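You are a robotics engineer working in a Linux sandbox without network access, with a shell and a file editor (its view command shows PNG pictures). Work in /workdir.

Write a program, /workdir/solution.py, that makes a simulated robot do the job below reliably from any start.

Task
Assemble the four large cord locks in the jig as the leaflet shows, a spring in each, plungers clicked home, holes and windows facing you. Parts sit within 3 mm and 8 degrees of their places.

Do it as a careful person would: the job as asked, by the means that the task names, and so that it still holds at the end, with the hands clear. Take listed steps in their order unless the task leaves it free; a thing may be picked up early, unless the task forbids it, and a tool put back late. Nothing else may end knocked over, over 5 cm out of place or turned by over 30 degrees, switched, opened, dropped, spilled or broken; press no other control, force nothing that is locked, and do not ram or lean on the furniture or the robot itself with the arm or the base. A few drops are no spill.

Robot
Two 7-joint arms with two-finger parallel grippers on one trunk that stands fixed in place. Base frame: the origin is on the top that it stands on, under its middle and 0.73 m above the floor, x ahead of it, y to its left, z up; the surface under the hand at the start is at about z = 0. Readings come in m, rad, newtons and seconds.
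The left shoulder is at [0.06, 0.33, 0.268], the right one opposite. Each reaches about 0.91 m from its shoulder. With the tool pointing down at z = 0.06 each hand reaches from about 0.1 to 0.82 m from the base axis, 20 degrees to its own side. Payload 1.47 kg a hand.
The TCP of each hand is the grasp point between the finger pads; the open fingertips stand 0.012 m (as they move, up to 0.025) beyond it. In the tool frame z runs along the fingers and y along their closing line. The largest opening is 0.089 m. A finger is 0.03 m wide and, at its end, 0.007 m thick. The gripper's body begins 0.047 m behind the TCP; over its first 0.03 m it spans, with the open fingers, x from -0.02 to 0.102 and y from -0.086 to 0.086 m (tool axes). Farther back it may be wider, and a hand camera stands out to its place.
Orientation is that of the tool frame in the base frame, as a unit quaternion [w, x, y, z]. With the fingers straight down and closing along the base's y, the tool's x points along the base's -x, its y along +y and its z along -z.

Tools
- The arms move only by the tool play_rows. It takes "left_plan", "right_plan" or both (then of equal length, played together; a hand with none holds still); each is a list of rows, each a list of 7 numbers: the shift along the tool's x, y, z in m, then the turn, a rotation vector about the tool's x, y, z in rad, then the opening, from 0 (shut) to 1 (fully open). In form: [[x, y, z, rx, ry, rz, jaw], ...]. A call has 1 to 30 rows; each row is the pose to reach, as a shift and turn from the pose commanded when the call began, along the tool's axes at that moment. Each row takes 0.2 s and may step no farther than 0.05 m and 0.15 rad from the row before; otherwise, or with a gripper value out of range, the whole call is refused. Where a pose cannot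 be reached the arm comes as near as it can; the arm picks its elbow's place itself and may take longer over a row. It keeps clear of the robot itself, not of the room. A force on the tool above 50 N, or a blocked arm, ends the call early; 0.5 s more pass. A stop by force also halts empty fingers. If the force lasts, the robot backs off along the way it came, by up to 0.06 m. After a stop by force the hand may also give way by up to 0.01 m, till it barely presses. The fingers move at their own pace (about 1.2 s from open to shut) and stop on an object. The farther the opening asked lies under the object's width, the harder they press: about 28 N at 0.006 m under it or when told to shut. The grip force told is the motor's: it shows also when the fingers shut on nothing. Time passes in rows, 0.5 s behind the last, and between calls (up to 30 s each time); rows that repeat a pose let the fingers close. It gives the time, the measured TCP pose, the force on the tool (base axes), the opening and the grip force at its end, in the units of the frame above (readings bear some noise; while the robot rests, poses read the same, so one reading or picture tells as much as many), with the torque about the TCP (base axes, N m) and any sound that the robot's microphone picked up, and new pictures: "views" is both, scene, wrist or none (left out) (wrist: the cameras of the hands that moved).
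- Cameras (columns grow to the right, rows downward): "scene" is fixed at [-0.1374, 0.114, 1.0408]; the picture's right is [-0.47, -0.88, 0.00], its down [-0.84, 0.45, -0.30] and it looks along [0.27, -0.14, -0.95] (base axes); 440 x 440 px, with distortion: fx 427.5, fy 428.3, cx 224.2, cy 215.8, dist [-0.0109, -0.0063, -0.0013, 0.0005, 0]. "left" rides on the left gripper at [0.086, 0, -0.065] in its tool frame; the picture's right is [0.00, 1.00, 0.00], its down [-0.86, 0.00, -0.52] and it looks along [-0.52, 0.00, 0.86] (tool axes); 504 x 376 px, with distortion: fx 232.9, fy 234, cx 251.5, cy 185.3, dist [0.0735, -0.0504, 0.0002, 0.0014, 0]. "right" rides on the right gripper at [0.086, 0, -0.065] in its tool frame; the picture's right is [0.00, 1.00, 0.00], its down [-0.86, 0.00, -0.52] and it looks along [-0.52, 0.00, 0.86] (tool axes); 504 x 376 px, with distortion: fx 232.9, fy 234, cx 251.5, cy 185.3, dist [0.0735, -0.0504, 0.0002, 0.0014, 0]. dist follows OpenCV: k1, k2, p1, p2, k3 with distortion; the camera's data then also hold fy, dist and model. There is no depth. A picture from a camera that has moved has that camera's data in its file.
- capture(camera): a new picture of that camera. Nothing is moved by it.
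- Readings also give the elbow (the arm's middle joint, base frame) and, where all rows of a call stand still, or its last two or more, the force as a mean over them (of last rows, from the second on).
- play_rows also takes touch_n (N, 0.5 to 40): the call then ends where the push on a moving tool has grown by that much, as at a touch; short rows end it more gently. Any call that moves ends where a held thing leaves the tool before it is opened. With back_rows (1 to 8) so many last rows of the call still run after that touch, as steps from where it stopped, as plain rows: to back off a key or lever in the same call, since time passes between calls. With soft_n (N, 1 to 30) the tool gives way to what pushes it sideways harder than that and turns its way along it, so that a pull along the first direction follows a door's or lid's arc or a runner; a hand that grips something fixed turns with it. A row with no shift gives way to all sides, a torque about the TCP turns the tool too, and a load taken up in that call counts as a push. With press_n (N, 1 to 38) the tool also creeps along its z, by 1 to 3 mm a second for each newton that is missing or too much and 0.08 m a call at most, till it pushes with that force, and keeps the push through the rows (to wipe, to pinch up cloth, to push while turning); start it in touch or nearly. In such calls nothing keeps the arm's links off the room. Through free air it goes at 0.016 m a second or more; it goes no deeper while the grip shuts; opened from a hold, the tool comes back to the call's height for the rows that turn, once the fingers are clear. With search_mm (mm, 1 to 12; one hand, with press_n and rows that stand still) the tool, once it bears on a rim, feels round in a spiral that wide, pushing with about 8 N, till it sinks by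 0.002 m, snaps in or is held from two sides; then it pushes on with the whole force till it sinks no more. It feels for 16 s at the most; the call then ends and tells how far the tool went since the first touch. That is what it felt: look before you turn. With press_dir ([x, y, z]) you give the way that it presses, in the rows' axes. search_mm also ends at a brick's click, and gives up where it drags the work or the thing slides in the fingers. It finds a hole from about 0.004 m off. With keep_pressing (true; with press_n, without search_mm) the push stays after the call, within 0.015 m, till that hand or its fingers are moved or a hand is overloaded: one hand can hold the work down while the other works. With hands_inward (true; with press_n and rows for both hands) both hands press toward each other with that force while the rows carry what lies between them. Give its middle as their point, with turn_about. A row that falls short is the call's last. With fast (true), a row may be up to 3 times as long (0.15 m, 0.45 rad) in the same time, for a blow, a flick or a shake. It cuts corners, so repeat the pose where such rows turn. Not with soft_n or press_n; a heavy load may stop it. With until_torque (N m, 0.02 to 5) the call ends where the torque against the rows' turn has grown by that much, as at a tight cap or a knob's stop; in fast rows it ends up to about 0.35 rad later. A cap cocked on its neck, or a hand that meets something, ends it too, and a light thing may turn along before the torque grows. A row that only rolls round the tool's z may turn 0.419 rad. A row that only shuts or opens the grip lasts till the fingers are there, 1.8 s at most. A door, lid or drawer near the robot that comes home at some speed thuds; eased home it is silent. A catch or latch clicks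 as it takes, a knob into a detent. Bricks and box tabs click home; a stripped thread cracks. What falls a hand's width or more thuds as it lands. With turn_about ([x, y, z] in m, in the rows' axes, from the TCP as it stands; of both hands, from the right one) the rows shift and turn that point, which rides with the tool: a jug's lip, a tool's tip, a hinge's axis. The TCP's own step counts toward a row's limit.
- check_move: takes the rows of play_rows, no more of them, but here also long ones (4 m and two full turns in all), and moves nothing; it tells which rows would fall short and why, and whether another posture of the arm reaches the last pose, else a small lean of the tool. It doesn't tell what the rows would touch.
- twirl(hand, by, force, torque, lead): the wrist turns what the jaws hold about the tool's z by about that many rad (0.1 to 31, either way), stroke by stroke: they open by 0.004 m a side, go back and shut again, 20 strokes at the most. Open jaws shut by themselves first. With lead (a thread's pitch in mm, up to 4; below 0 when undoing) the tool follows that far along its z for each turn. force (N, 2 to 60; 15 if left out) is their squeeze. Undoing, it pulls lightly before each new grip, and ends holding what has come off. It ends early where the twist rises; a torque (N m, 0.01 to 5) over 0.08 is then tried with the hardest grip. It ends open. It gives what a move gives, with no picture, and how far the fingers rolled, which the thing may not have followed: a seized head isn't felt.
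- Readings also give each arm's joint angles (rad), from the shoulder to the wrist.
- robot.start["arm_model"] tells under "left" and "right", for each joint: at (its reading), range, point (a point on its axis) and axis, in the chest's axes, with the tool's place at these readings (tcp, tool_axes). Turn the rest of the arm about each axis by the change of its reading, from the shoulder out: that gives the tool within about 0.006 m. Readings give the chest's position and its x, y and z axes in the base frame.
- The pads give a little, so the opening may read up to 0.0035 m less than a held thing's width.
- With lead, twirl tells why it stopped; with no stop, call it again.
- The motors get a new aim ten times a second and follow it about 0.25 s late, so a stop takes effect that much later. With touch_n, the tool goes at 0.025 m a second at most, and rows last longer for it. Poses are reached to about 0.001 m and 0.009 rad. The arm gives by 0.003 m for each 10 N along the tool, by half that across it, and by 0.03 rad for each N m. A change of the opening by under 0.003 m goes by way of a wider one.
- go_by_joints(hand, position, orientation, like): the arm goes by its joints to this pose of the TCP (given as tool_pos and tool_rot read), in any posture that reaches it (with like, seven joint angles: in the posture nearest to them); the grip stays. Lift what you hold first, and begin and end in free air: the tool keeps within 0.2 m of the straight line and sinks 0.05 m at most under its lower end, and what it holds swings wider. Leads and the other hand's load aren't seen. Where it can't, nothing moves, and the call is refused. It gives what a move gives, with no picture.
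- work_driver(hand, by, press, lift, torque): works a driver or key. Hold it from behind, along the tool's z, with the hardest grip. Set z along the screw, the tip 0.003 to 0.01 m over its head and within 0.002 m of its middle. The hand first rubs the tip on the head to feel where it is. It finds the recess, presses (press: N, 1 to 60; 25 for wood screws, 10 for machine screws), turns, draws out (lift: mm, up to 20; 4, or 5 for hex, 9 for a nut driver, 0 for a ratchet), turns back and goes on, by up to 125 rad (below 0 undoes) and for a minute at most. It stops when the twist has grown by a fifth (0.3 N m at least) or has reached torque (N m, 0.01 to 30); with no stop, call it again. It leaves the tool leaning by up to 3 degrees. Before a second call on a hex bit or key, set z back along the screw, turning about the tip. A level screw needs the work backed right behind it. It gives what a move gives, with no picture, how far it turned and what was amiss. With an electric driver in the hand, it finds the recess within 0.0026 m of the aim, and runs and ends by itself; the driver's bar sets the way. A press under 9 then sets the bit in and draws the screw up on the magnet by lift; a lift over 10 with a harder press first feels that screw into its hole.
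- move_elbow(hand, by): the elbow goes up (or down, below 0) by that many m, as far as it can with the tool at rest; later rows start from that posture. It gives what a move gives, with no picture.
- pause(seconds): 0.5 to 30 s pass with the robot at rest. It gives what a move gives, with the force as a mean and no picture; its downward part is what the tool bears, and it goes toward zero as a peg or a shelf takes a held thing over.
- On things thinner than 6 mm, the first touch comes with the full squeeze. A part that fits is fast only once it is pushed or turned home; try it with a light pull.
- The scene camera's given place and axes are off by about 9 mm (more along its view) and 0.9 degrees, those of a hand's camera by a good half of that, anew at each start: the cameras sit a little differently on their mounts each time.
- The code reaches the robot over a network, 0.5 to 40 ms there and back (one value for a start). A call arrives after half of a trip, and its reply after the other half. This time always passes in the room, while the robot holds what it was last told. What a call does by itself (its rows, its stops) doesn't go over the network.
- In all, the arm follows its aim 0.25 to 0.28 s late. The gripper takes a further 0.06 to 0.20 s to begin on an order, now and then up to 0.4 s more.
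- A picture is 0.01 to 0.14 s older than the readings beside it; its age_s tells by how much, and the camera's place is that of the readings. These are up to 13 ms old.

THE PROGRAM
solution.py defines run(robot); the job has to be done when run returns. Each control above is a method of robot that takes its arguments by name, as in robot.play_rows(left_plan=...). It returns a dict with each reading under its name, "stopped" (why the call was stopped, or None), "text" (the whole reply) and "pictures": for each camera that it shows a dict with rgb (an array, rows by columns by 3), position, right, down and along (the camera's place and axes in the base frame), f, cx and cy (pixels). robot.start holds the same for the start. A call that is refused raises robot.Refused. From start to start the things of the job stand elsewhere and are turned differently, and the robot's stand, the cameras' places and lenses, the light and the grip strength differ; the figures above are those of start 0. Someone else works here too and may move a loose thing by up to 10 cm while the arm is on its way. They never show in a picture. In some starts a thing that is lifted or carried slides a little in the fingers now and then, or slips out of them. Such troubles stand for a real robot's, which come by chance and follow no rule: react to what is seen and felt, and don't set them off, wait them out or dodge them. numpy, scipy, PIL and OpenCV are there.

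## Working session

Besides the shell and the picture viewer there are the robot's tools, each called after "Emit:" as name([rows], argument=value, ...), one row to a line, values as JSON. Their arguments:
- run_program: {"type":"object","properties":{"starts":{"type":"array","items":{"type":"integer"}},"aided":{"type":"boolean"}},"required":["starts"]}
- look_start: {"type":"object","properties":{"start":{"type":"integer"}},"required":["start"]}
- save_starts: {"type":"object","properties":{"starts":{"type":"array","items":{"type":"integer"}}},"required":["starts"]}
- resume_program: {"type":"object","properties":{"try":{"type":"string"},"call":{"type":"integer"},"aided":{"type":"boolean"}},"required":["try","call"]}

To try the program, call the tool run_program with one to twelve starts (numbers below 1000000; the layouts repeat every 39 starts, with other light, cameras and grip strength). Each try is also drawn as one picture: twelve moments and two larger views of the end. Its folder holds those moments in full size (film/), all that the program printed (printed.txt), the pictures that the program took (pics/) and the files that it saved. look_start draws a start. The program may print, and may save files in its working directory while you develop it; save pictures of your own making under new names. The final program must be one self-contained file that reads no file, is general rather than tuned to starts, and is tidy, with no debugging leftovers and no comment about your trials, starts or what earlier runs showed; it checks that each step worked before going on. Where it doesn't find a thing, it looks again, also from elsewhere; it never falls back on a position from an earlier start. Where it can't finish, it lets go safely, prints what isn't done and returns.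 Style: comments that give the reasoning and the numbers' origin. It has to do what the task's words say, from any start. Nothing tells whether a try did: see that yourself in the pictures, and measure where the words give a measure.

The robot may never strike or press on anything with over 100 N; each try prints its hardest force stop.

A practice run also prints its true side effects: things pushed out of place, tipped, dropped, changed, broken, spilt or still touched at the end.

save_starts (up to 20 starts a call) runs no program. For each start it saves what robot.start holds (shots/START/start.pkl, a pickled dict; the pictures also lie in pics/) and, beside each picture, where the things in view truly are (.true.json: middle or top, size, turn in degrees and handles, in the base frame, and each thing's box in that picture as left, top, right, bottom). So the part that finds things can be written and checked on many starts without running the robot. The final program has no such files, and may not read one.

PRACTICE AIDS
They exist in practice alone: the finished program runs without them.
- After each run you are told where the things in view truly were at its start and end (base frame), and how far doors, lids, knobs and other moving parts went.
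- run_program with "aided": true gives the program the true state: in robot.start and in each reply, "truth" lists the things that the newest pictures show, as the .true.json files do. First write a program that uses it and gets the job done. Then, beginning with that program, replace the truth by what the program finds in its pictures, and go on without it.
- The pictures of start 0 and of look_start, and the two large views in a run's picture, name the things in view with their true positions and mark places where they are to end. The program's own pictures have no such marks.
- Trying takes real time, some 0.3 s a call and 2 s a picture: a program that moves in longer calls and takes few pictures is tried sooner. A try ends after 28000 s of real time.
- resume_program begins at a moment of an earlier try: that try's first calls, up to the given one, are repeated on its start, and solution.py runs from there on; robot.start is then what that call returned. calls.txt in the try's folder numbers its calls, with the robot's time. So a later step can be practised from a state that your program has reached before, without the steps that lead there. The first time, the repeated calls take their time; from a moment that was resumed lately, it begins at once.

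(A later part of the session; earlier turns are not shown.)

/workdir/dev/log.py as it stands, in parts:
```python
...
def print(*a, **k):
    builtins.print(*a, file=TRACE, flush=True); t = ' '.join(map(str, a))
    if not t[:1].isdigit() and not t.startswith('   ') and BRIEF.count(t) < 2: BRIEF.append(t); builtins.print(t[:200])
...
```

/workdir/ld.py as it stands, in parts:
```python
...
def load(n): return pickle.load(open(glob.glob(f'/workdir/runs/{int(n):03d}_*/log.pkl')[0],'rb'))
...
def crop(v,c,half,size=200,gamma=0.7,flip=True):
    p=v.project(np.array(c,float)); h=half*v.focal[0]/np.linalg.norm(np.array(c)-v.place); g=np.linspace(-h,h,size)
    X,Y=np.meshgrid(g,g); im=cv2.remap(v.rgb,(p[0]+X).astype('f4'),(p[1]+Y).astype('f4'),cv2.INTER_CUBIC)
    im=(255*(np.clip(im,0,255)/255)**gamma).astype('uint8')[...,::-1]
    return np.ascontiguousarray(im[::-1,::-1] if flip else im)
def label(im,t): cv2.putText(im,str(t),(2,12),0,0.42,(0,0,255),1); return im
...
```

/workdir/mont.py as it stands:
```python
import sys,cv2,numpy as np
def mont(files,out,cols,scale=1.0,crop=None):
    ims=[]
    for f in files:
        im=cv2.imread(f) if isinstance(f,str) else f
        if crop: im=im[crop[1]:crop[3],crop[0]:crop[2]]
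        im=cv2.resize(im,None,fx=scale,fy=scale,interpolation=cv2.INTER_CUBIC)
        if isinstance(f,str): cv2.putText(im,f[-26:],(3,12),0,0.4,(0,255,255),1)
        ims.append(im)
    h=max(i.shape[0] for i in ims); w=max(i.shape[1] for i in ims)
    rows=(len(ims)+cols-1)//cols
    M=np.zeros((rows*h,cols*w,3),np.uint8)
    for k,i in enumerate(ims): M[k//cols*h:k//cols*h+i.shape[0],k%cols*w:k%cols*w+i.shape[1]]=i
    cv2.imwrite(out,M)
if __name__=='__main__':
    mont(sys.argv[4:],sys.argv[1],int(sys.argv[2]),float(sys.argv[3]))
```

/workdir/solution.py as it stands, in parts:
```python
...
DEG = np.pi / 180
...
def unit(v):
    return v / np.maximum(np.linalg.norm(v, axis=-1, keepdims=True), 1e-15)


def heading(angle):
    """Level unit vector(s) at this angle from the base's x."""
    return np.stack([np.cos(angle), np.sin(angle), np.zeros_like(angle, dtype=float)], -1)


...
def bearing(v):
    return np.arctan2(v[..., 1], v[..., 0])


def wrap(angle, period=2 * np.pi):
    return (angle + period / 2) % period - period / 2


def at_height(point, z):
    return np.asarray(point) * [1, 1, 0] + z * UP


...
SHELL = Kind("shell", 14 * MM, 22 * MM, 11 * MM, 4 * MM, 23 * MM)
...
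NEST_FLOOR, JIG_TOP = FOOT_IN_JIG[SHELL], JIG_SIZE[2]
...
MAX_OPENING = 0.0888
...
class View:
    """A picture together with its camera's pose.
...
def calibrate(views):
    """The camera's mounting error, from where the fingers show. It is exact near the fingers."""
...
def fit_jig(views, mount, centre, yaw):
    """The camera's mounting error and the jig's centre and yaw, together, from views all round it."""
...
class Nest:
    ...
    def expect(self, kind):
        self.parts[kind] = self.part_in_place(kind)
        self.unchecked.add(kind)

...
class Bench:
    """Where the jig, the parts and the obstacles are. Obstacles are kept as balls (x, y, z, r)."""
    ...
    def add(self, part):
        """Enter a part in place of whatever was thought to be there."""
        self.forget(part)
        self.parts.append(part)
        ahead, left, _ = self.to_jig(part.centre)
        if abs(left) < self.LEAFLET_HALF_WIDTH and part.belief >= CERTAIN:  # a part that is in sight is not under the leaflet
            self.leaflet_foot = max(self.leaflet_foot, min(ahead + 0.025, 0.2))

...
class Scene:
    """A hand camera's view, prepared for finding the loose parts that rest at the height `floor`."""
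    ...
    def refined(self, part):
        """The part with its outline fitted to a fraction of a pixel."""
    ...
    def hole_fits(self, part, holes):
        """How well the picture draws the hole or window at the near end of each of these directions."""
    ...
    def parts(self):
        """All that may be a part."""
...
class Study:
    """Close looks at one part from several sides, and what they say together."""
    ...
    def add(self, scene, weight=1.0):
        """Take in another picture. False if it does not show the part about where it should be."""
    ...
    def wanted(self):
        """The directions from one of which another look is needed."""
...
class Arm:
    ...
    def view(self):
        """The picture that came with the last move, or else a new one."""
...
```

View /workdir/v/b.png

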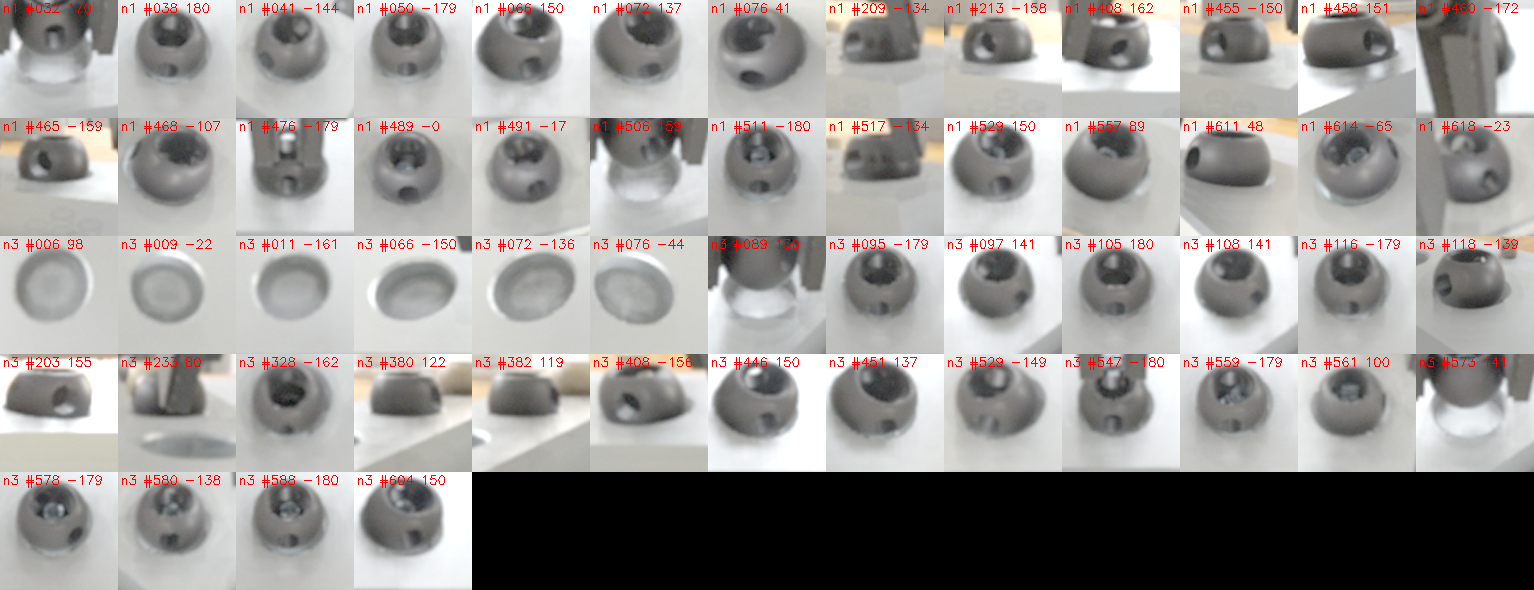

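```bash
cd /workdir && cat ld.py | head -60; grep -n "def hole_fits" -A48 solution.py; sed -n 2054,2135p solution.py; grep -n "    def grip" -A62 solution.py | sed -n 1,140p
```

```text
import os
os.environ['OMP_NUM_THREADS']=os.environ['OPENBLAS_NUM_THREADS']='1'
import glob,pickle,sys,time
exec(''.join(open(f).read() for f in sorted(glob.glob('/workdir/src/*.py'))))
from mont import mont
np.set_printoptions(suppress=True,precision=4,linewidth=200)
def load(n): return pickle.load(open(glob.glob(f'/workdir/runs/{int(n):03d}_*/log.pkl')[0],'rb'))
def locks(pic): return [t for t in pic['truth'] if 'lock ' in t['name'] and 'leaflet' not in t['name']]
def loads(name): return [e for f in sorted(glob.glob(f'/workdir/runs/{name}/log*.pkl')) for e in pickle.load(open(f,'rb'))]
def crop(v,c,half,size=200,gamma=0.7,flip=True):
    p=v.project(np.array(c,float)); h=half*v.focal[0]/np.linalg.norm(np.array(c)-v.place); g=np.linspace(-h,h,size)
    X,Y=np.meshgrid(g,g); im=cv2.remap(v.rgb,(p[0]+X).astype('f4'),(p[1]+Y).astype('f4'),cv2.INTER_CUBIC)
    im=(255*(np.clip(im,0,255)/255)**gamma).astype('uint8')[...,::-1]
    return np.ascontiguousarray(im[::-1,::-1] if flip else im)
def label(im,t): cv2.putText(im,str(t),(2,12),0,0.42,(0,0,255),1); return im
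RUNS=['010_start47','010_start61','011_start41','011_start43','011_start54','011_start55','011_start60','011_start62']
def true_part(e,kind,c,tol=0.015):
    T=[t for t in locks(e['pic']) if kind in t['name'] and level_distance(t['centre'],c)<tol]
    return T[0] if T else None
import os
CAL=pickle.load(open('/workdir/cal.pkl','rb')) if os.path.exists('/workdir/cal.pkl') else {}
def entries(runs=None):
    for r in runs or RUNS:
        L=loads(r); main=L[0]['cam']
        for i,e in enumerate(L):
            if e['cam']==main:
                if r in CAL: e['mount'],e['jig']=CAL[r][0],CAL[r][1:]
                else: last=[x for x in L if x['cam']==main][-1]; e['mount'],e['jig']=last['mount'],last['jig']
                yield r,i,e
def vw(e): return View(e['pic'],e['mount'],e['opening'])

K={'shell':SHELL,'spring':SPRING,'plunger':PLUNGER}
def bn(e):
    b=Bench(*e['jig'])
    for n in b.nests:
        if any(level_distance(t['centre'],n.centre)<0.01 for t in locks(e['pic'])): n.parts={1:1}
    return b
def pmap(f,items):
    import multiprocessing as mp
    cv2.setNumThreads(1)
    with mp.Pool(2) as p: return p.map(f,items,chunksize=4)

def mk(d): return d and Part(K[d['kind']],d['centre'],d['axis'],d['hole'],d['belief'],tone=1 if d['colour']=='beige' else -1)
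def ents(pat):
    for f in sorted(glob.glob(f'/workdir/runs/{pat}/')):
        r=f.split('/')[-2]; L=loads(r)
        for i,e in enumerate(L):
            last=[x for x in L if x['cam']==e['cam']][-1]
            if last['mount'] is None: continue
            e['mount'],e['jig']=last['mount'],L[-1]['jig']; yield r,i,e
933:    def hole_fits(self, part, holes):
934-        """How well the picture draws the hole or window at the near end of each of these directions."""
935-        holes = holes * np.sign(holes @ (self.view.place - part.centre) + 1e-9)[:, None]
936-        edges, outward = part.hole_edges(holes)
937-        # A window's far edge counts little, as it runs together with the plunger's outline.
938-        fading, blurs = (0.3, (0.7, 1.4)) if part.kind is SHELL else (0.7, (0.7, 1.0))
939-        facing = np.clip(outward @ unit(self.view.place - part.centre) / fading, 0, 1)
940-        pixels, normals = self.view.trace(edges)
941-        return self.mean(facing * sum(self.view.support(pixels, normals, blur) for blur in blurs) / 2, pixels, 0.7)
942-
943-    def end_evidence(self, plunger):
944-        """Above 0 if the plunger is the way round that it is said to be, as the end in sight tells.
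945-
946-        The cap is smooth, the foot has a socket. The limits lie between the shading's slopes (a mm)
947-        that pictures of either end show; a black cap that faces up mirrors the lamps.
948-        """
949-        sight = unit(self.view.place - plunger.centre)
950-        facing = plunger.axis @ sight
951-        if abs(facing) < 0.4:
952-            return 0.0
953-        side = unit(np.cross(plunger.axis, sight) + 1e-9)
954-        disc = grid(*[np.arange(-5, 5.1, 0.5) * MM] * 2)
955-        disc = disc[np.linalg.norm(disc, axis=1) < 5.3 * MM] @ [side, np.cross(plunger.axis, side)]
956-        disc += plunger.centre + 9 * MM * np.sign(facing) * plunger.axis
957-        one, other = (self.view.read(self.view.project(disc + way * side), self.view.logs).mean(-1) for way in (-MM / 4, MM / 4))
958-        limit = 0.13 if plunger.colour == "black" and not plunger.lying else 0.065
959-        return facing * np.log(limit / (2 * np.median(np.abs(one - other)) + 1e-3))
960-
961-    def within_range(self, points):
962-        sight = points - self.view.place
963-        return ((np.linalg.norm(sight, axis=-1) < self.RANGE) & (unit(sight)[..., 2] < -0.3)
964-                & ~self.bench.hides(self.view.place, points))
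965-
966-    def shows(self, part, share=0.85):
967-        """Would this part be in sight, with so much of its outline?"""
968-        return self.within_range(part.centre) and self.view.read(self.ring(part, 0), self.clear).mean() > share
969-
970-    def covers(self, part, point, margin=4 * MM):
971-        """Does this point fall on the part in the picture?"""
972-        sight = unit(point - self.view.place)
973-        return (np.linalg.norm(np.cross(part.balls()[:, :3] - point, sight), axis=1) < part.kind.radius + margin).any()
974-
975-    def candidates(self):
976-        """Points over the floor, at a part's height, where something stands out; the plainest first."""
977-        view, near = self.view, np.clip(np.log2(self.scale / 900) / 1.5, 0, 1)
978-        odd = sum(share * cv2.GaussianBlur(self.odd * self.clear, (0, 0), blur) for share, blur in ((1 - near, 2), (near, 6)))
979-        ridge = np.max([neighbours(odd, self.scale, 12 * MM * way) + neighbours(odd, self.scale, -12 * MM * way)
980-                        for way in heading(np.arange(12) * np.pi / 12)], axis=0) / 2
981-        rays = view.rays(peaks((odd - ridge) * self.clear, 11, 0.05)[:, ::-1])

    def inspect(self, nest, poses, opening, see, in_place):
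        """What `see` finds in the nest, or None. Anything amiss is believed only after looks from three sides."""
        findings, poses = [], poses[self.room(self.main, poses, opening) > 5 * MM]
        while len(findings) < 3 and (chosen := self.travel(self.main, poses, opening)) is not None:
            findings.append(see())
            if findings[-1] and in_place(findings[-1]):
                break
            poses = poses[np.abs(wrap(poses[:, 3] - poses[chosen, 3])) > 35 * DEG]
        if not findings:
            raise Setback(f"nest {nest.number} cannot be looked at")
        return next(filter(None, reversed(findings)), None)

    def check_spring(self, nest):
        arm, opening = self.main, 0.015
        yaws, pitches = grid(np.arange(12) * 30 * DEG, np.array([-12, 0]) * DEG).T
        poses = poses_holding(at_height(nest.centre, 0.12), MOUNT_PLACE, yaws, pitches)
        poses[:, 2] += np.maximum(LOOK_HEIGHT - hand_corners(poses, opening)[..., 2].min(1), 0)
        spring = self.inspect(nest, poses[np.argsort(arm.effort(poses) + pitches / (4 * DEG))], opening,
                              lambda: see_spring(arm.view(), nest), lambda spring: spring.upright)
        if spring is None:
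            self.miss(SPRING, nest)
        if spring.upright:
            nest.parts[SPRING] = spring
            nest.unchecked.discard(SPRING)
        else:
            print(f"The spring in shell {nest.number} leans; rocking the shell.")
            self.rock(nest, bearing(spring.axis))

    def rock(self, nest, way):
        """Take the shell up, tilt it to and fro this way so that its spring tips into the pocket, and put it back."""
        arm = self.main
        study = self.study_shell(nest)
        if not (study.part.upright and self.pick(arm, study, self.jig_grasps(study.part, nest, way))):
            raise Setback(f"shell {nest.number} cannot be gripped")
        spots = np.vstack([nest.centre, self.free_spots()])
        spots = at_height(spots[np.argsort(level_distance(spots, nest.centre))], arm.clear_height + 0.02)
        pitches = arm.grip_pitch + self.ROCKING * np.array([0, 1, -1, 1, -1, 0])
        swings = poses_holding(spots[:, None], arm.held.centre, np.full((len(spots), 1), arm.pose[3]), pitches)
        swings = swings[(self.room(arm, swings.reshape(-1, 5), arm.opening).reshape(len(spots), -1) > 10 * MM).all(1)]
        chosen = self.travel(arm, swings[:, 0], look=False)
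        if chosen is not None:
            for pose in swings[chosen, 1:]:
                arm.straight(pose)
        self.put_shell(nest)
        nest.expect(SHELL)

    def check_plunger(self, nest):
        arm, home, opening = self.main, nest.parts[PLUNGER], 0.06
        stances, yaws = grid(np.arange(3), self.bench.yaw + np.array([205, 155, 25, -25, 180, 0]) * DEG).T
        poses = self.close_poses(home, self.STANCES[stances.astype(int)], yaws)

        # One that only rests on its spring stands a mere 1 mm higher, which is a picture's error: the click must tell.
        def is_home(plunger):
            return nest.clicked and plunger.centre[2] < home.centre[2] + 2.4 * MM

        plunger = self.inspect(nest, poses[would_see(poses, opening, home.centre)], opening,
                               lambda: see_plunger(self.scene(arm, NEST_FLOOR), nest), is_home)
        if plunger is None:
            self.miss(PLUNGER, nest)
        if is_home(plunger):
            nest.unchecked.discard(PLUNGER)
            return
        print(f"The plunger in shell {nest.number} is not home; taking it out again.")
        self.survey()
        plunger.floor = SHELL_TOP
        if not self.grip(arm, plunger, self.relay_grasps(arm, plunger)):
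            raise Setback(f"the plunger in shell {nest.number} cannot be gripped")
        self.bench.take_out(plunger)
        nest.clicked = False
        nest.expect(SPRING)
        self.set_down(arm, arm.grip_pitch)

    def take_turn(self, kind, nest):
        put, check = {SHELL: (self.put_shell, self.check_shell), SPRING: (self.put_spring, self.check_spring),
                      PLUNGER: (self.put_plunger, self.check_plunger)}[kind]
        has_stray = any(part.belief > 0 and part.overlaps(nest.part_in_place(SHELL)) for part in self.bench.parts)
        if kind in nest.parts or kind is SHELL and has_stray:
            check(nest)
        else:
            self.fetch(kind, nest)
            put(nest)
407:    def grip_spot(self):
408-        return self.centre + (0 if self.lying else self.kind.grip_height - self.kind.height / 2) * UP
409-
410-    def balls(self):
411-        radius, height = self.kind.radius, self.kind.height
412-        heights = [height / 2] if self.kind is SHELL else np.linspace(radius / 2, height - radius / 2, 4)
413-        return np.array([[*self.spot(h), radius] for h in heights])
414-
415-    def silhouette(self, camera, grown=0.0):
416-        """Its outline as seen from `camera`. The centre may be an array of many."""
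417-        sight = unit(camera - self.centre)
418-        side = unit(np.cross(self.axis, sight) + 1e-9)
419-        radius, half = self.kind.radius - 0.15 * MM + grown, self.kind.height / 2
420-        if self.kind is SHELL:  # a ball with two flats
421-            sine = radius / np.linalg.norm(camera - self.centre, axis=-1, keepdims=True)
422-            rim = arc(sine * sight, side, np.cross(sight, side), 32)
423-            rise = unit(rim) @ self.axis[:, None]
424-            kept = np.clip(rise, -half / radius, half / radius)
425-            ball = kept * self.axis + np.sqrt(1 - kept ** 2) * unit(unit(rim) - rise * self.axis)
426-            return self.centre[..., None, None, :] + radius * ball
427-        foot, top = self.spot(-grown), self.spot(2 * half + grown - (self.kind is PLUNGER) * MM)  # its cap is domed
428-        side, near = radius * side, radius * np.cross(side, self.axis) * np.sign(sight @ self.axis[:, None] + 1e-9)
429-        return np.concatenate([arc(top, side, -near, 8, np.pi), arc(foot, side, near, 8, np.pi),
430-                               line(foot + side, top + side, 6), line(foot - side, top - side, 6)], -3)
431-
432-    def mouth(self):
433-        """The inner edge of the chamfer round a shell's bore."""
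434-        side = 7.2 * MM * unit(np.cross(self.axis, [1, 2, 3]))
435-        return arc(self.spot(20.7 * MM), side, np.cross(self.axis, side), 20)
436-
437-    def hole_edges(self, holes):
438-        """The edge of the cord hole or window at the end of each of these directions, and its outward normals."""
439-        sideways, up, _ = heading(np.linspace(0, 2 * np.pi, 25)).T
440-        if self.kind is SHELL:  # round, 3.2 mm above the ball's centre
441-            sideways, up = 4.2 * sideways, 3.2 + 4.2 * up
442-            out = np.sqrt(13.9 ** 2 - sideways ** 2 - up ** 2)
443-        else:  # square above and rounded below, in a flat
444-            sideways, up = np.clip(5 * sideways, -4.15, 4.15), np.clip(5 * up - 2.2, -6.8, 2.1)
445-            out = np.minimum(5.8, np.sqrt(6.85 ** 2 - sideways ** 2))
446-        frames = np.stack([holes, np.cross(self.axis, holes), np.broadcast_to(self.axis, holes.shape)], -2)
447-        edges = strokes(np.c_[out, sideways, up] @ frames) * MM
448-        normals = edges.mean(-2) if self.kind is SHELL else edges.mean(-2) - (edges.mean(-2) @ self.axis)[..., None] * self.axis
449-        return self.centre + edges, unit(normals)
450-
451-
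452-# ---------------------------------------------------------------- finding the jig
453-
454-def ring_response(field, radius):
455-    """At each pixel, how much of a circle of this radius (in pixels) the edges draw round it."""
456-    rows, columns = np.mgrid[-int(radius) - 2:int(radius) + 3, -int(radius) - 2:int(radius) + 3]
457-    weight = np.maximum(1 - np.abs(np.hypot(rows, columns) - radius), 0)
458-    kernel = weight / weight.sum() * np.exp(2j * np.arctan2(rows, columns))
459-    return cv2.filter2D(field[..., 0], -1, kernel.real) + cv2.filter2D(field[..., 1], -1, kernel.imag)
460-
461-
462-def plan_view(view, image, xs, ys, z):
463-    """The image as it would look from straight above if all were at height z; x runs down the rows."""
464-    return view.read(view.project(grid(xs, ys, [z])), image).reshape(len(xs), len(ys), *image.shape[2:])
465-
466-
467-def peaks(score, apart, floor):
468-    """Indices of the local maxima above `floor`, the highest first."""
469-    found = np.argwhere((score == ndimage.maximum_filter(score, apart)) & (score > floor))
--
1245:    def grips(self):
1246-        """Do the fingers press on something? They are never told to shut on each other."""
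1247-        return self.reply[f"{self.side}_grip_force"] > 1.5
1248-
1249-    @property
1250-    def clear_height(self):
1251-        return CLEAR_HEIGHT + (HANG if self.held else 0)
1252-
1253-    def unwrapped(self, poses):
1254-        """The wrist cannot turn the camera past the side of the arm's own base: count yaw from there."""
1255-        azimuth = bearing(poses[..., :3] - self.base)
1256-        poses = poses.copy()
1257-        poses[..., 3] = azimuth + (poses[..., 3] - azimuth) % (2 * np.pi)
1258-        return poses
1259-
1260-    def posture(self, poses):
1261-        """For the arm with its elbow straight up: the elbow, the wrist, and whether it is at ease there.
1262-
1263-        Close to a joint's limit, or with the wrist straight, the robot would swing its elbow far out
1264-        and down, or flip its wrist. check_move has the last word on reach.
1265-        """
1266-        axes = tool_axes(poses)
1267-        along, shoulder = axes[..., 2], self.base + 0.268 * UP
1268-        offset = heading(bearing(poses[:, :3] - self.base))
1269-        for _ in range(6):  # the tool's axis passes 76 mm beside the wrist, on the side to which the forearm points
1270-            wrist = poses[:, :3] - 0.247 * along - 0.076 * unit(offset)
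1271-            span, out = np.linalg.norm(wrist - shoulder, axis=1), heading(bearing(wrist - shoulder))
1272-            slope = (np.arcsin((wrist - shoulder)[:, 2] / span)
1273-                     - np.arccos(np.clip((span ** 2 + FOREARM ** 2 - UPPER_ARM ** 2) / (2 * span * FOREARM), -1, 1)))
1274-            to_wrist, roll_axis = (np.cos(s)[:, None] * out + np.sin(s)[:, None] * UP for s in (slope, slope - 12.8 * DEG))
1275-            offset = roll_axis - dot(roll_axis, along)[:, None] * along
1276-        twist, bend = angle_between(np.cross(UP, out), np.cross(roll_axis, along)), angle_between(roll_axis, along)  # joints 5, 6
1277-        at_ease = ((span > 0.145) & (span < 0.635) & (wrist[:, 2] > 0.08) & (out[:, 0] > -0.9)
1278-                   & (twist < np.minimum(bend + 42 * DEG, 100 * DEG)) & (np.abs(bend - 95 * DEG) < 75 * DEG)
1279-                   & (angle_between(offset, axes[..., 0]) < 165 * DEG))  # joint 7
1280-        return wrist - FOREARM * to_wrist, wrist, at_ease
1281-
1282-    def raise_elbow(self, slack=0.05):
1283-        """The elbow sinks sideways from move to move, unless it is put back now and then."""
1284-        elbow, _, at_ease = self.posture(self.pose[None])
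1285-        if at_ease[0] and level_distance(elbow[0], self.reply[f"{self.side}_elbow"]) > slack:
1286-            self.note(self.robot.move_elbow(hand=self.side, by=0.3))
1287-
1288-    @property
1289-    def wound_up(self):
1290-        """Joints 1 and 3 wind up against each other as the elbow passes over the shoulder; or the wrist has flipped."""
1291-        return abs(self.joints[2]) > 100 * DEG or abs(self.joints[4]) > 125 * DEG
1292-
1293-    def take_plain_posture(self):
1294-        """With the hand high and upright and the elbow over the shoulder. The angles are those of the robot at rest."""
1295-        azimuth = bearing(self.place - self.base)
1296-        like = [self.swing_sense * azimuth, 0, 0, 2.0, 0, 1.25, self.roll_sense * wrap(self.pose[3] - azimuth - np.pi)]
1297-        with contextlib.suppress(self.robot.Refused):
1298-            self.note(self.robot.go_by_joints(hand=self.side, position=self.reply[f"{self.side}_tool_pos"],
1299-                                              orientation=self.reply[f"{self.side}_tool_rot"], like=like))
1300-            self.take_measured_pose()
1301-
1302-    def effort(self, poses):
1303-        """Roughly the number of rows that it takes to get to these poses."""
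1304-        change = self.unwrapped(poses) - self.pose
1305-        return np.maximum(np.linalg.norm(change[:, :3], axis=1) / ROW_SHIFT,
1306-                          np.linalg.norm(change[:, 3:], axis=1) / ROW_TURN)
1307-
--
1863:    def grip(self, arm, part, grasps, study=None):
1864-        """Shut the fingers on the part, after another look from just above if it has a study. False if it is out of reach."""
1865-        grasp = self.hover(arm, part, grasps)
1866-        if grasp is None:
1867-            return False
1868-        if study:
1869-            scene = self.scene(arm, part.floor)
1870-            # This look counts most, since the arm's errors are the same here as at the grip.
1871-            if scene.shows(part) and not (study.add(scene, 4.0) and study.part.agrees_with(part)):
1872-                self.failed_grasps = np.vstack([self.failed_grasps, grasp])  # the background may be to blame
1873-                raise Setback(f"the {part} is not as it was")
1874-            grasp, part = shifted(grasp, study.part.centre - part.centre), study.part
```

```bash
cd /workdir && grep -n "^class View" -A32 solution.py | head -60; cat > o8.py <<'EOF'
from ld import *
import json
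def pic(n,s=1260):
    f=f'runs/042_start{s}/pics/{n:03d}_left.json'; d=json.load(open(f)); d['rgb']=cv2.imread(f[:-4]+'png')[...,::-1].copy(); return d
ns=sorted(int(f.split('/')[-1][:3]) for f in glob.glob('runs/042_start1260/pics/*_left.json'))
print(ns[:12])
views=[View(pic(n),None,o) for n,o in zip(ns[1:5],(MAX_OPENING,0.045,0.02,MAX_OPENING))]
mount,centre,yaw=fit_jig(views,calibrate(views),np.array([.265,.07,0]),0.0); print(centre,yaw/DEG)
b=Bench(centre,yaw)
for n,k in ((38,0),(41,0),(50,0),(95,2),(97,2),(105,2),(108,2),(116,2),(118,2),(559,2),(578,2),(588,2),(489,0),(511,0)):
    nest=b.nests[k]; nest.expect(SHELL); shell=replace(nest.parts[SHELL],hole=heading(yaw))
    st=Study(shell); sc=Scene(View(pic(n),mount,0.058),b,NEST_FLOOR); ok=st.add(sc)
    if not ok or st.part.hole is None: print(n,'none'); continue
    part=sc.refined(st.looks[0].options[np.argmax(st.looks[0].fits)]); yaws=np.arange(-90,90,6)*DEG
    print(n,'el %.0f'%(np.arcsin(-unit(part.centre-sc.view.place)[2])/DEG),'off',((part.centre-shell.centre)*1000).round(1),'hole %.0f score %.2f'%(wrap(bearing(st.part.hole),np.pi)/DEG,st.hole_score),'wanted',len(st.wanted()))
    print('   ',' '.join('%2d'%(100*max(x,0)) for x in sc.hole_fits(part,heading(yaws))))
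EOF
timeout 200 python o8.py
```

```text
203:class View:
204-    """A picture together with its camera's pose.
205-
206-    `mount` is the camera's mounting error: a shift and a rotation vector in its own axes. The told place of
207-    a hand camera can be 5 mm off its usual seat on the hand, so it is reckoned from the TCP, if that is given.
208-    """
209-
210-    def __init__(self, picture, mount=None, opening=0.0, tcp=None):
211-        self.rgb = np.asarray(picture["rgb"], np.float32)
212-        self.logs = np.log(self.rgb + 10)  # contrast in shade counts like contrast in light; 10 tames the grain
213-        self.height, self.width = self.rgb.shape[:2]
214-        self.focal = np.array([picture["f"], picture.get("fy", picture["f"])])
215-        self.centre = np.array([picture["cx"], picture["cy"]])
216-        self.distortion = np.array(picture.get("dist", np.zeros(5)), float)
217-        self.told_axes = Rotation.from_matrix(
218-            np.column_stack([picture["right"], picture["down"], picture["along"]])).as_matrix()
219-        # For a hand camera: the tool's pose at the picture, and the fingers' opening.
220-        self.tool_axes = self.told_axes @ MOUNT_AXES.T
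221-        self.told_place = np.array(picture["position"], float) if tcp is None else tcp + self.tool_axes @ MOUNT_PLACE
222-        self.tool_place = self.told_place - self.tool_axes @ MOUNT_PLACE
223-        self.opening = opening
224-        self.fields = {}
225-        self.set_mount(np.zeros(6) if mount is None else mount)
226-
227-    def set_mount(self, mount):
228-        self.place = self.told_place + self.told_axes @ mount[:3]
229-        self.axes = self.told_axes @ turn(mount[3:6])
230-
231-    def from_tool(self, points):
232-        return self.tool_place + points @ self.tool_axes.T
233-
234-    def project(self, points):
235-        """Pixels of points in the base frame; what is far out of view lands far outside."""
[0, 6, 9, 11, 15, 19, 23, 26, 32, 38, 41, 50]
[0.2644 0.0702 0.    ] 0.2770485823901013
38 el 60 off [-0.1 -0.2 -0. ] hole -6 score 0.61 wanted 0
    21 18 13 10 10 18 26 40 47 36 31 30 23 30 60 37 21 21 18 28 54 60 53 35 16  6  7  8 10 15
41 el 52 off [-0.5 -0.6 -0. ] hole -8 score 0.69 wanted 0
    22 25 16  8 12 16 25 17 11  9 11 25 36 61 65 39 17 12  0  2  8  7 14 26 19 13 11  9 11 14
50 el 60 off [-0.6 -0.5 -0. ] hole 1 score 0.64 wanted 0
    16 20 15 13 10 16 28 47 53 48 38 31 23 20 28 61 37 26 31 32 36 56 54 42 26 13  4  4  7 10
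95 el 60 off [ 0.3 -0.1 -0. ] hole -39 score 0.64 wanted 0
    17 18 13 11 10 23 35 41 57 52 33 30 23  9 34 54 30 21 31 26 36 48 52 38 27 21 14  8 10 14
97 el 52 off [-0.3 -0.2 -0. ] hole 3 score 0.55 wanted 2
    16 24 32 31 20 12  5  5  2  3  2  2  0  4 34 54 52 46 34 18 16 14 11 17 21 15 13 14 12 11
105 el 60 off [ 0.5 -0.1 -0. ] hole -40 score 0.60 wanted 0
    17 21 16 12  9 16 28 43 57 52 39 28 21  9 36 56 34 20 29 22 39 50 45 39 25 14  9  8 10 14
108 el 51 off [-0.4 -0.2 -0. ] hole 4 score 0.51 wanted 2
    16 28 30 33 25 16  3  0  4  2  0  0  0  0 28 49 44 45 38 20 16 13 10 15 26 18 15 15 11  9
116 el 60 off [ 0.1 -0.8  0. ] hole 41 score 0.53 wanted 2
    18 17 14 13 11 21 29 31 51 44 45 33 28  5 27 44 37 24 34 18 35 49 52 46 28 15  6  7 12 16
118 el 26 off [-1.8 -2.7 -0. ] hole -2 score 0.51 wanted 2
     0 16 26 18  8 13 27 32 32 15  7 14 14 16 31 43  4  0  0  0  0  0  0  0  0  0  0  0  0  3
559 el 61 off [ 0.1 -0.6 -0. ] hole -39 score 0.60 wanted 0
    18 19 15 10  8 17 29 40 56 51 39 25 22  7 38 48 28 21 34 18 35 45 45 35 28 14  3  5  9 16
578 el 61 off [-0.1 -0.7 -0. ] hole 41 score 0.76 wanted 0
    14 22 15 12  8 16 30 44 52 58 44 32 20  8 10 17 14  7  4 16 32 60 75 43 19  9  3  8 12 14
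588 el 60 off [-1.  -0.5 -0. ] hole -0 score 0.59 wanted 0
    18 19 13  7 10 23 31 42 55 46 36 33 24 15 27 58 33 24 27 25 32 48 51 43 23  8  4  7 10 13
489 el 60 off [-0.2 -0.  -0. ] hole 3 score 0.79 wanted 0
    27 23 16  8 13 17 26 30 30 30 25 10 15 17 35 70 66 23 13 12 18 38 39 42 36 27 16 11 15 19
511 el 61 off [-0.7 -0.8 -0. ] hole -1 score 0.72 wanted 0
    17 21 14 11  8 19 35 40 46 44 27 17 21 13 39 71 34 20 32 21 35 45 43 26 19 10  1  3  6 10
```

```bash
cd /workdir && cat > o9.py <<'EOF'
# the last picture from nearly straight above each nest: the spring before its plunger goes in
from ld import *
import json
jigs={1013:(.315,.12),1102:(.265,.07),1187:(.265,.07),1260:(.265,.07),1350:(.315,.37),1434:(.315,.22),1526:(.265,.07),1608:(.315,.22),1717:(.315,.12),1809:(.265,.37)}
rows=[]
for s,(x,y) in jigs.items():
    b=Bench(np.array([x,y,0]),0.0); ims=[]
    fs=sorted(glob.glob(f'runs/042_start{s}/pics/*_left.json')+glob.glob(f'runs/042_start{s}/pics/*_right.json'),key=lambda f:int(f.split('/')[-1].split('_')[0]))
    for n in b.nests:
        c=at_height(n.centre,0.033)
        for f in fs[::-1]:
            d=json.load(open(f)); r=c-d['position']
            if np.linalg.norm(r[:2])<0.008 and np.linalg.norm(r)<0.125: break
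        d['rgb']=cv2.imread(f[:-4]+'png')[...,::-1]
        ims.append(label(crop(View(d),c,0.018,124,0.6),f"{s} n{n.number} #{f.split('/')[-1][:3]}"))
    rows.append(np.hstack(ims))
while len(rows)%3: rows.append(rows[0]*0)
cv2.imwrite('v/b.png',np.vstack([np.hstack([np.pad(r,((2,2),(8,8),(0,0))) for r in rows[i:i+3]]) for i in range(0,len(rows),3)]))
EOF
python o9.py; cmp solution.py runs/042_start1809/solution.py && echo "solution.py is the tested file"; grep -nE "^\s*(import|from) " solution.py; grep -niE "\btrial|\btries\b|earlier run|start [0-9]|truth|pickle|[^_a-z]open\(" solution.py
```

```text
solution.py is the tested file
15:import contextlib
16:import itertools
17:from dataclasses import dataclass, field, replace
19:import cv2
20:import numpy as np
21:from scipy import ndimage
22:from scipy.spatial.transform import Rotation
```

View /workdir/v/b.png

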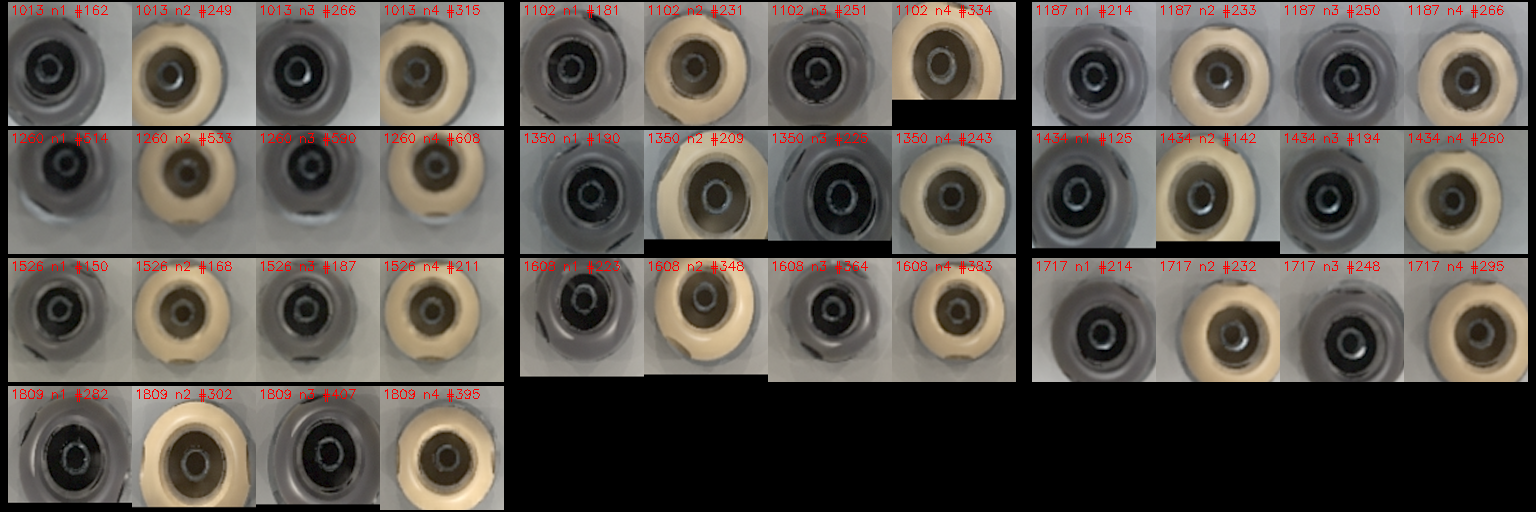

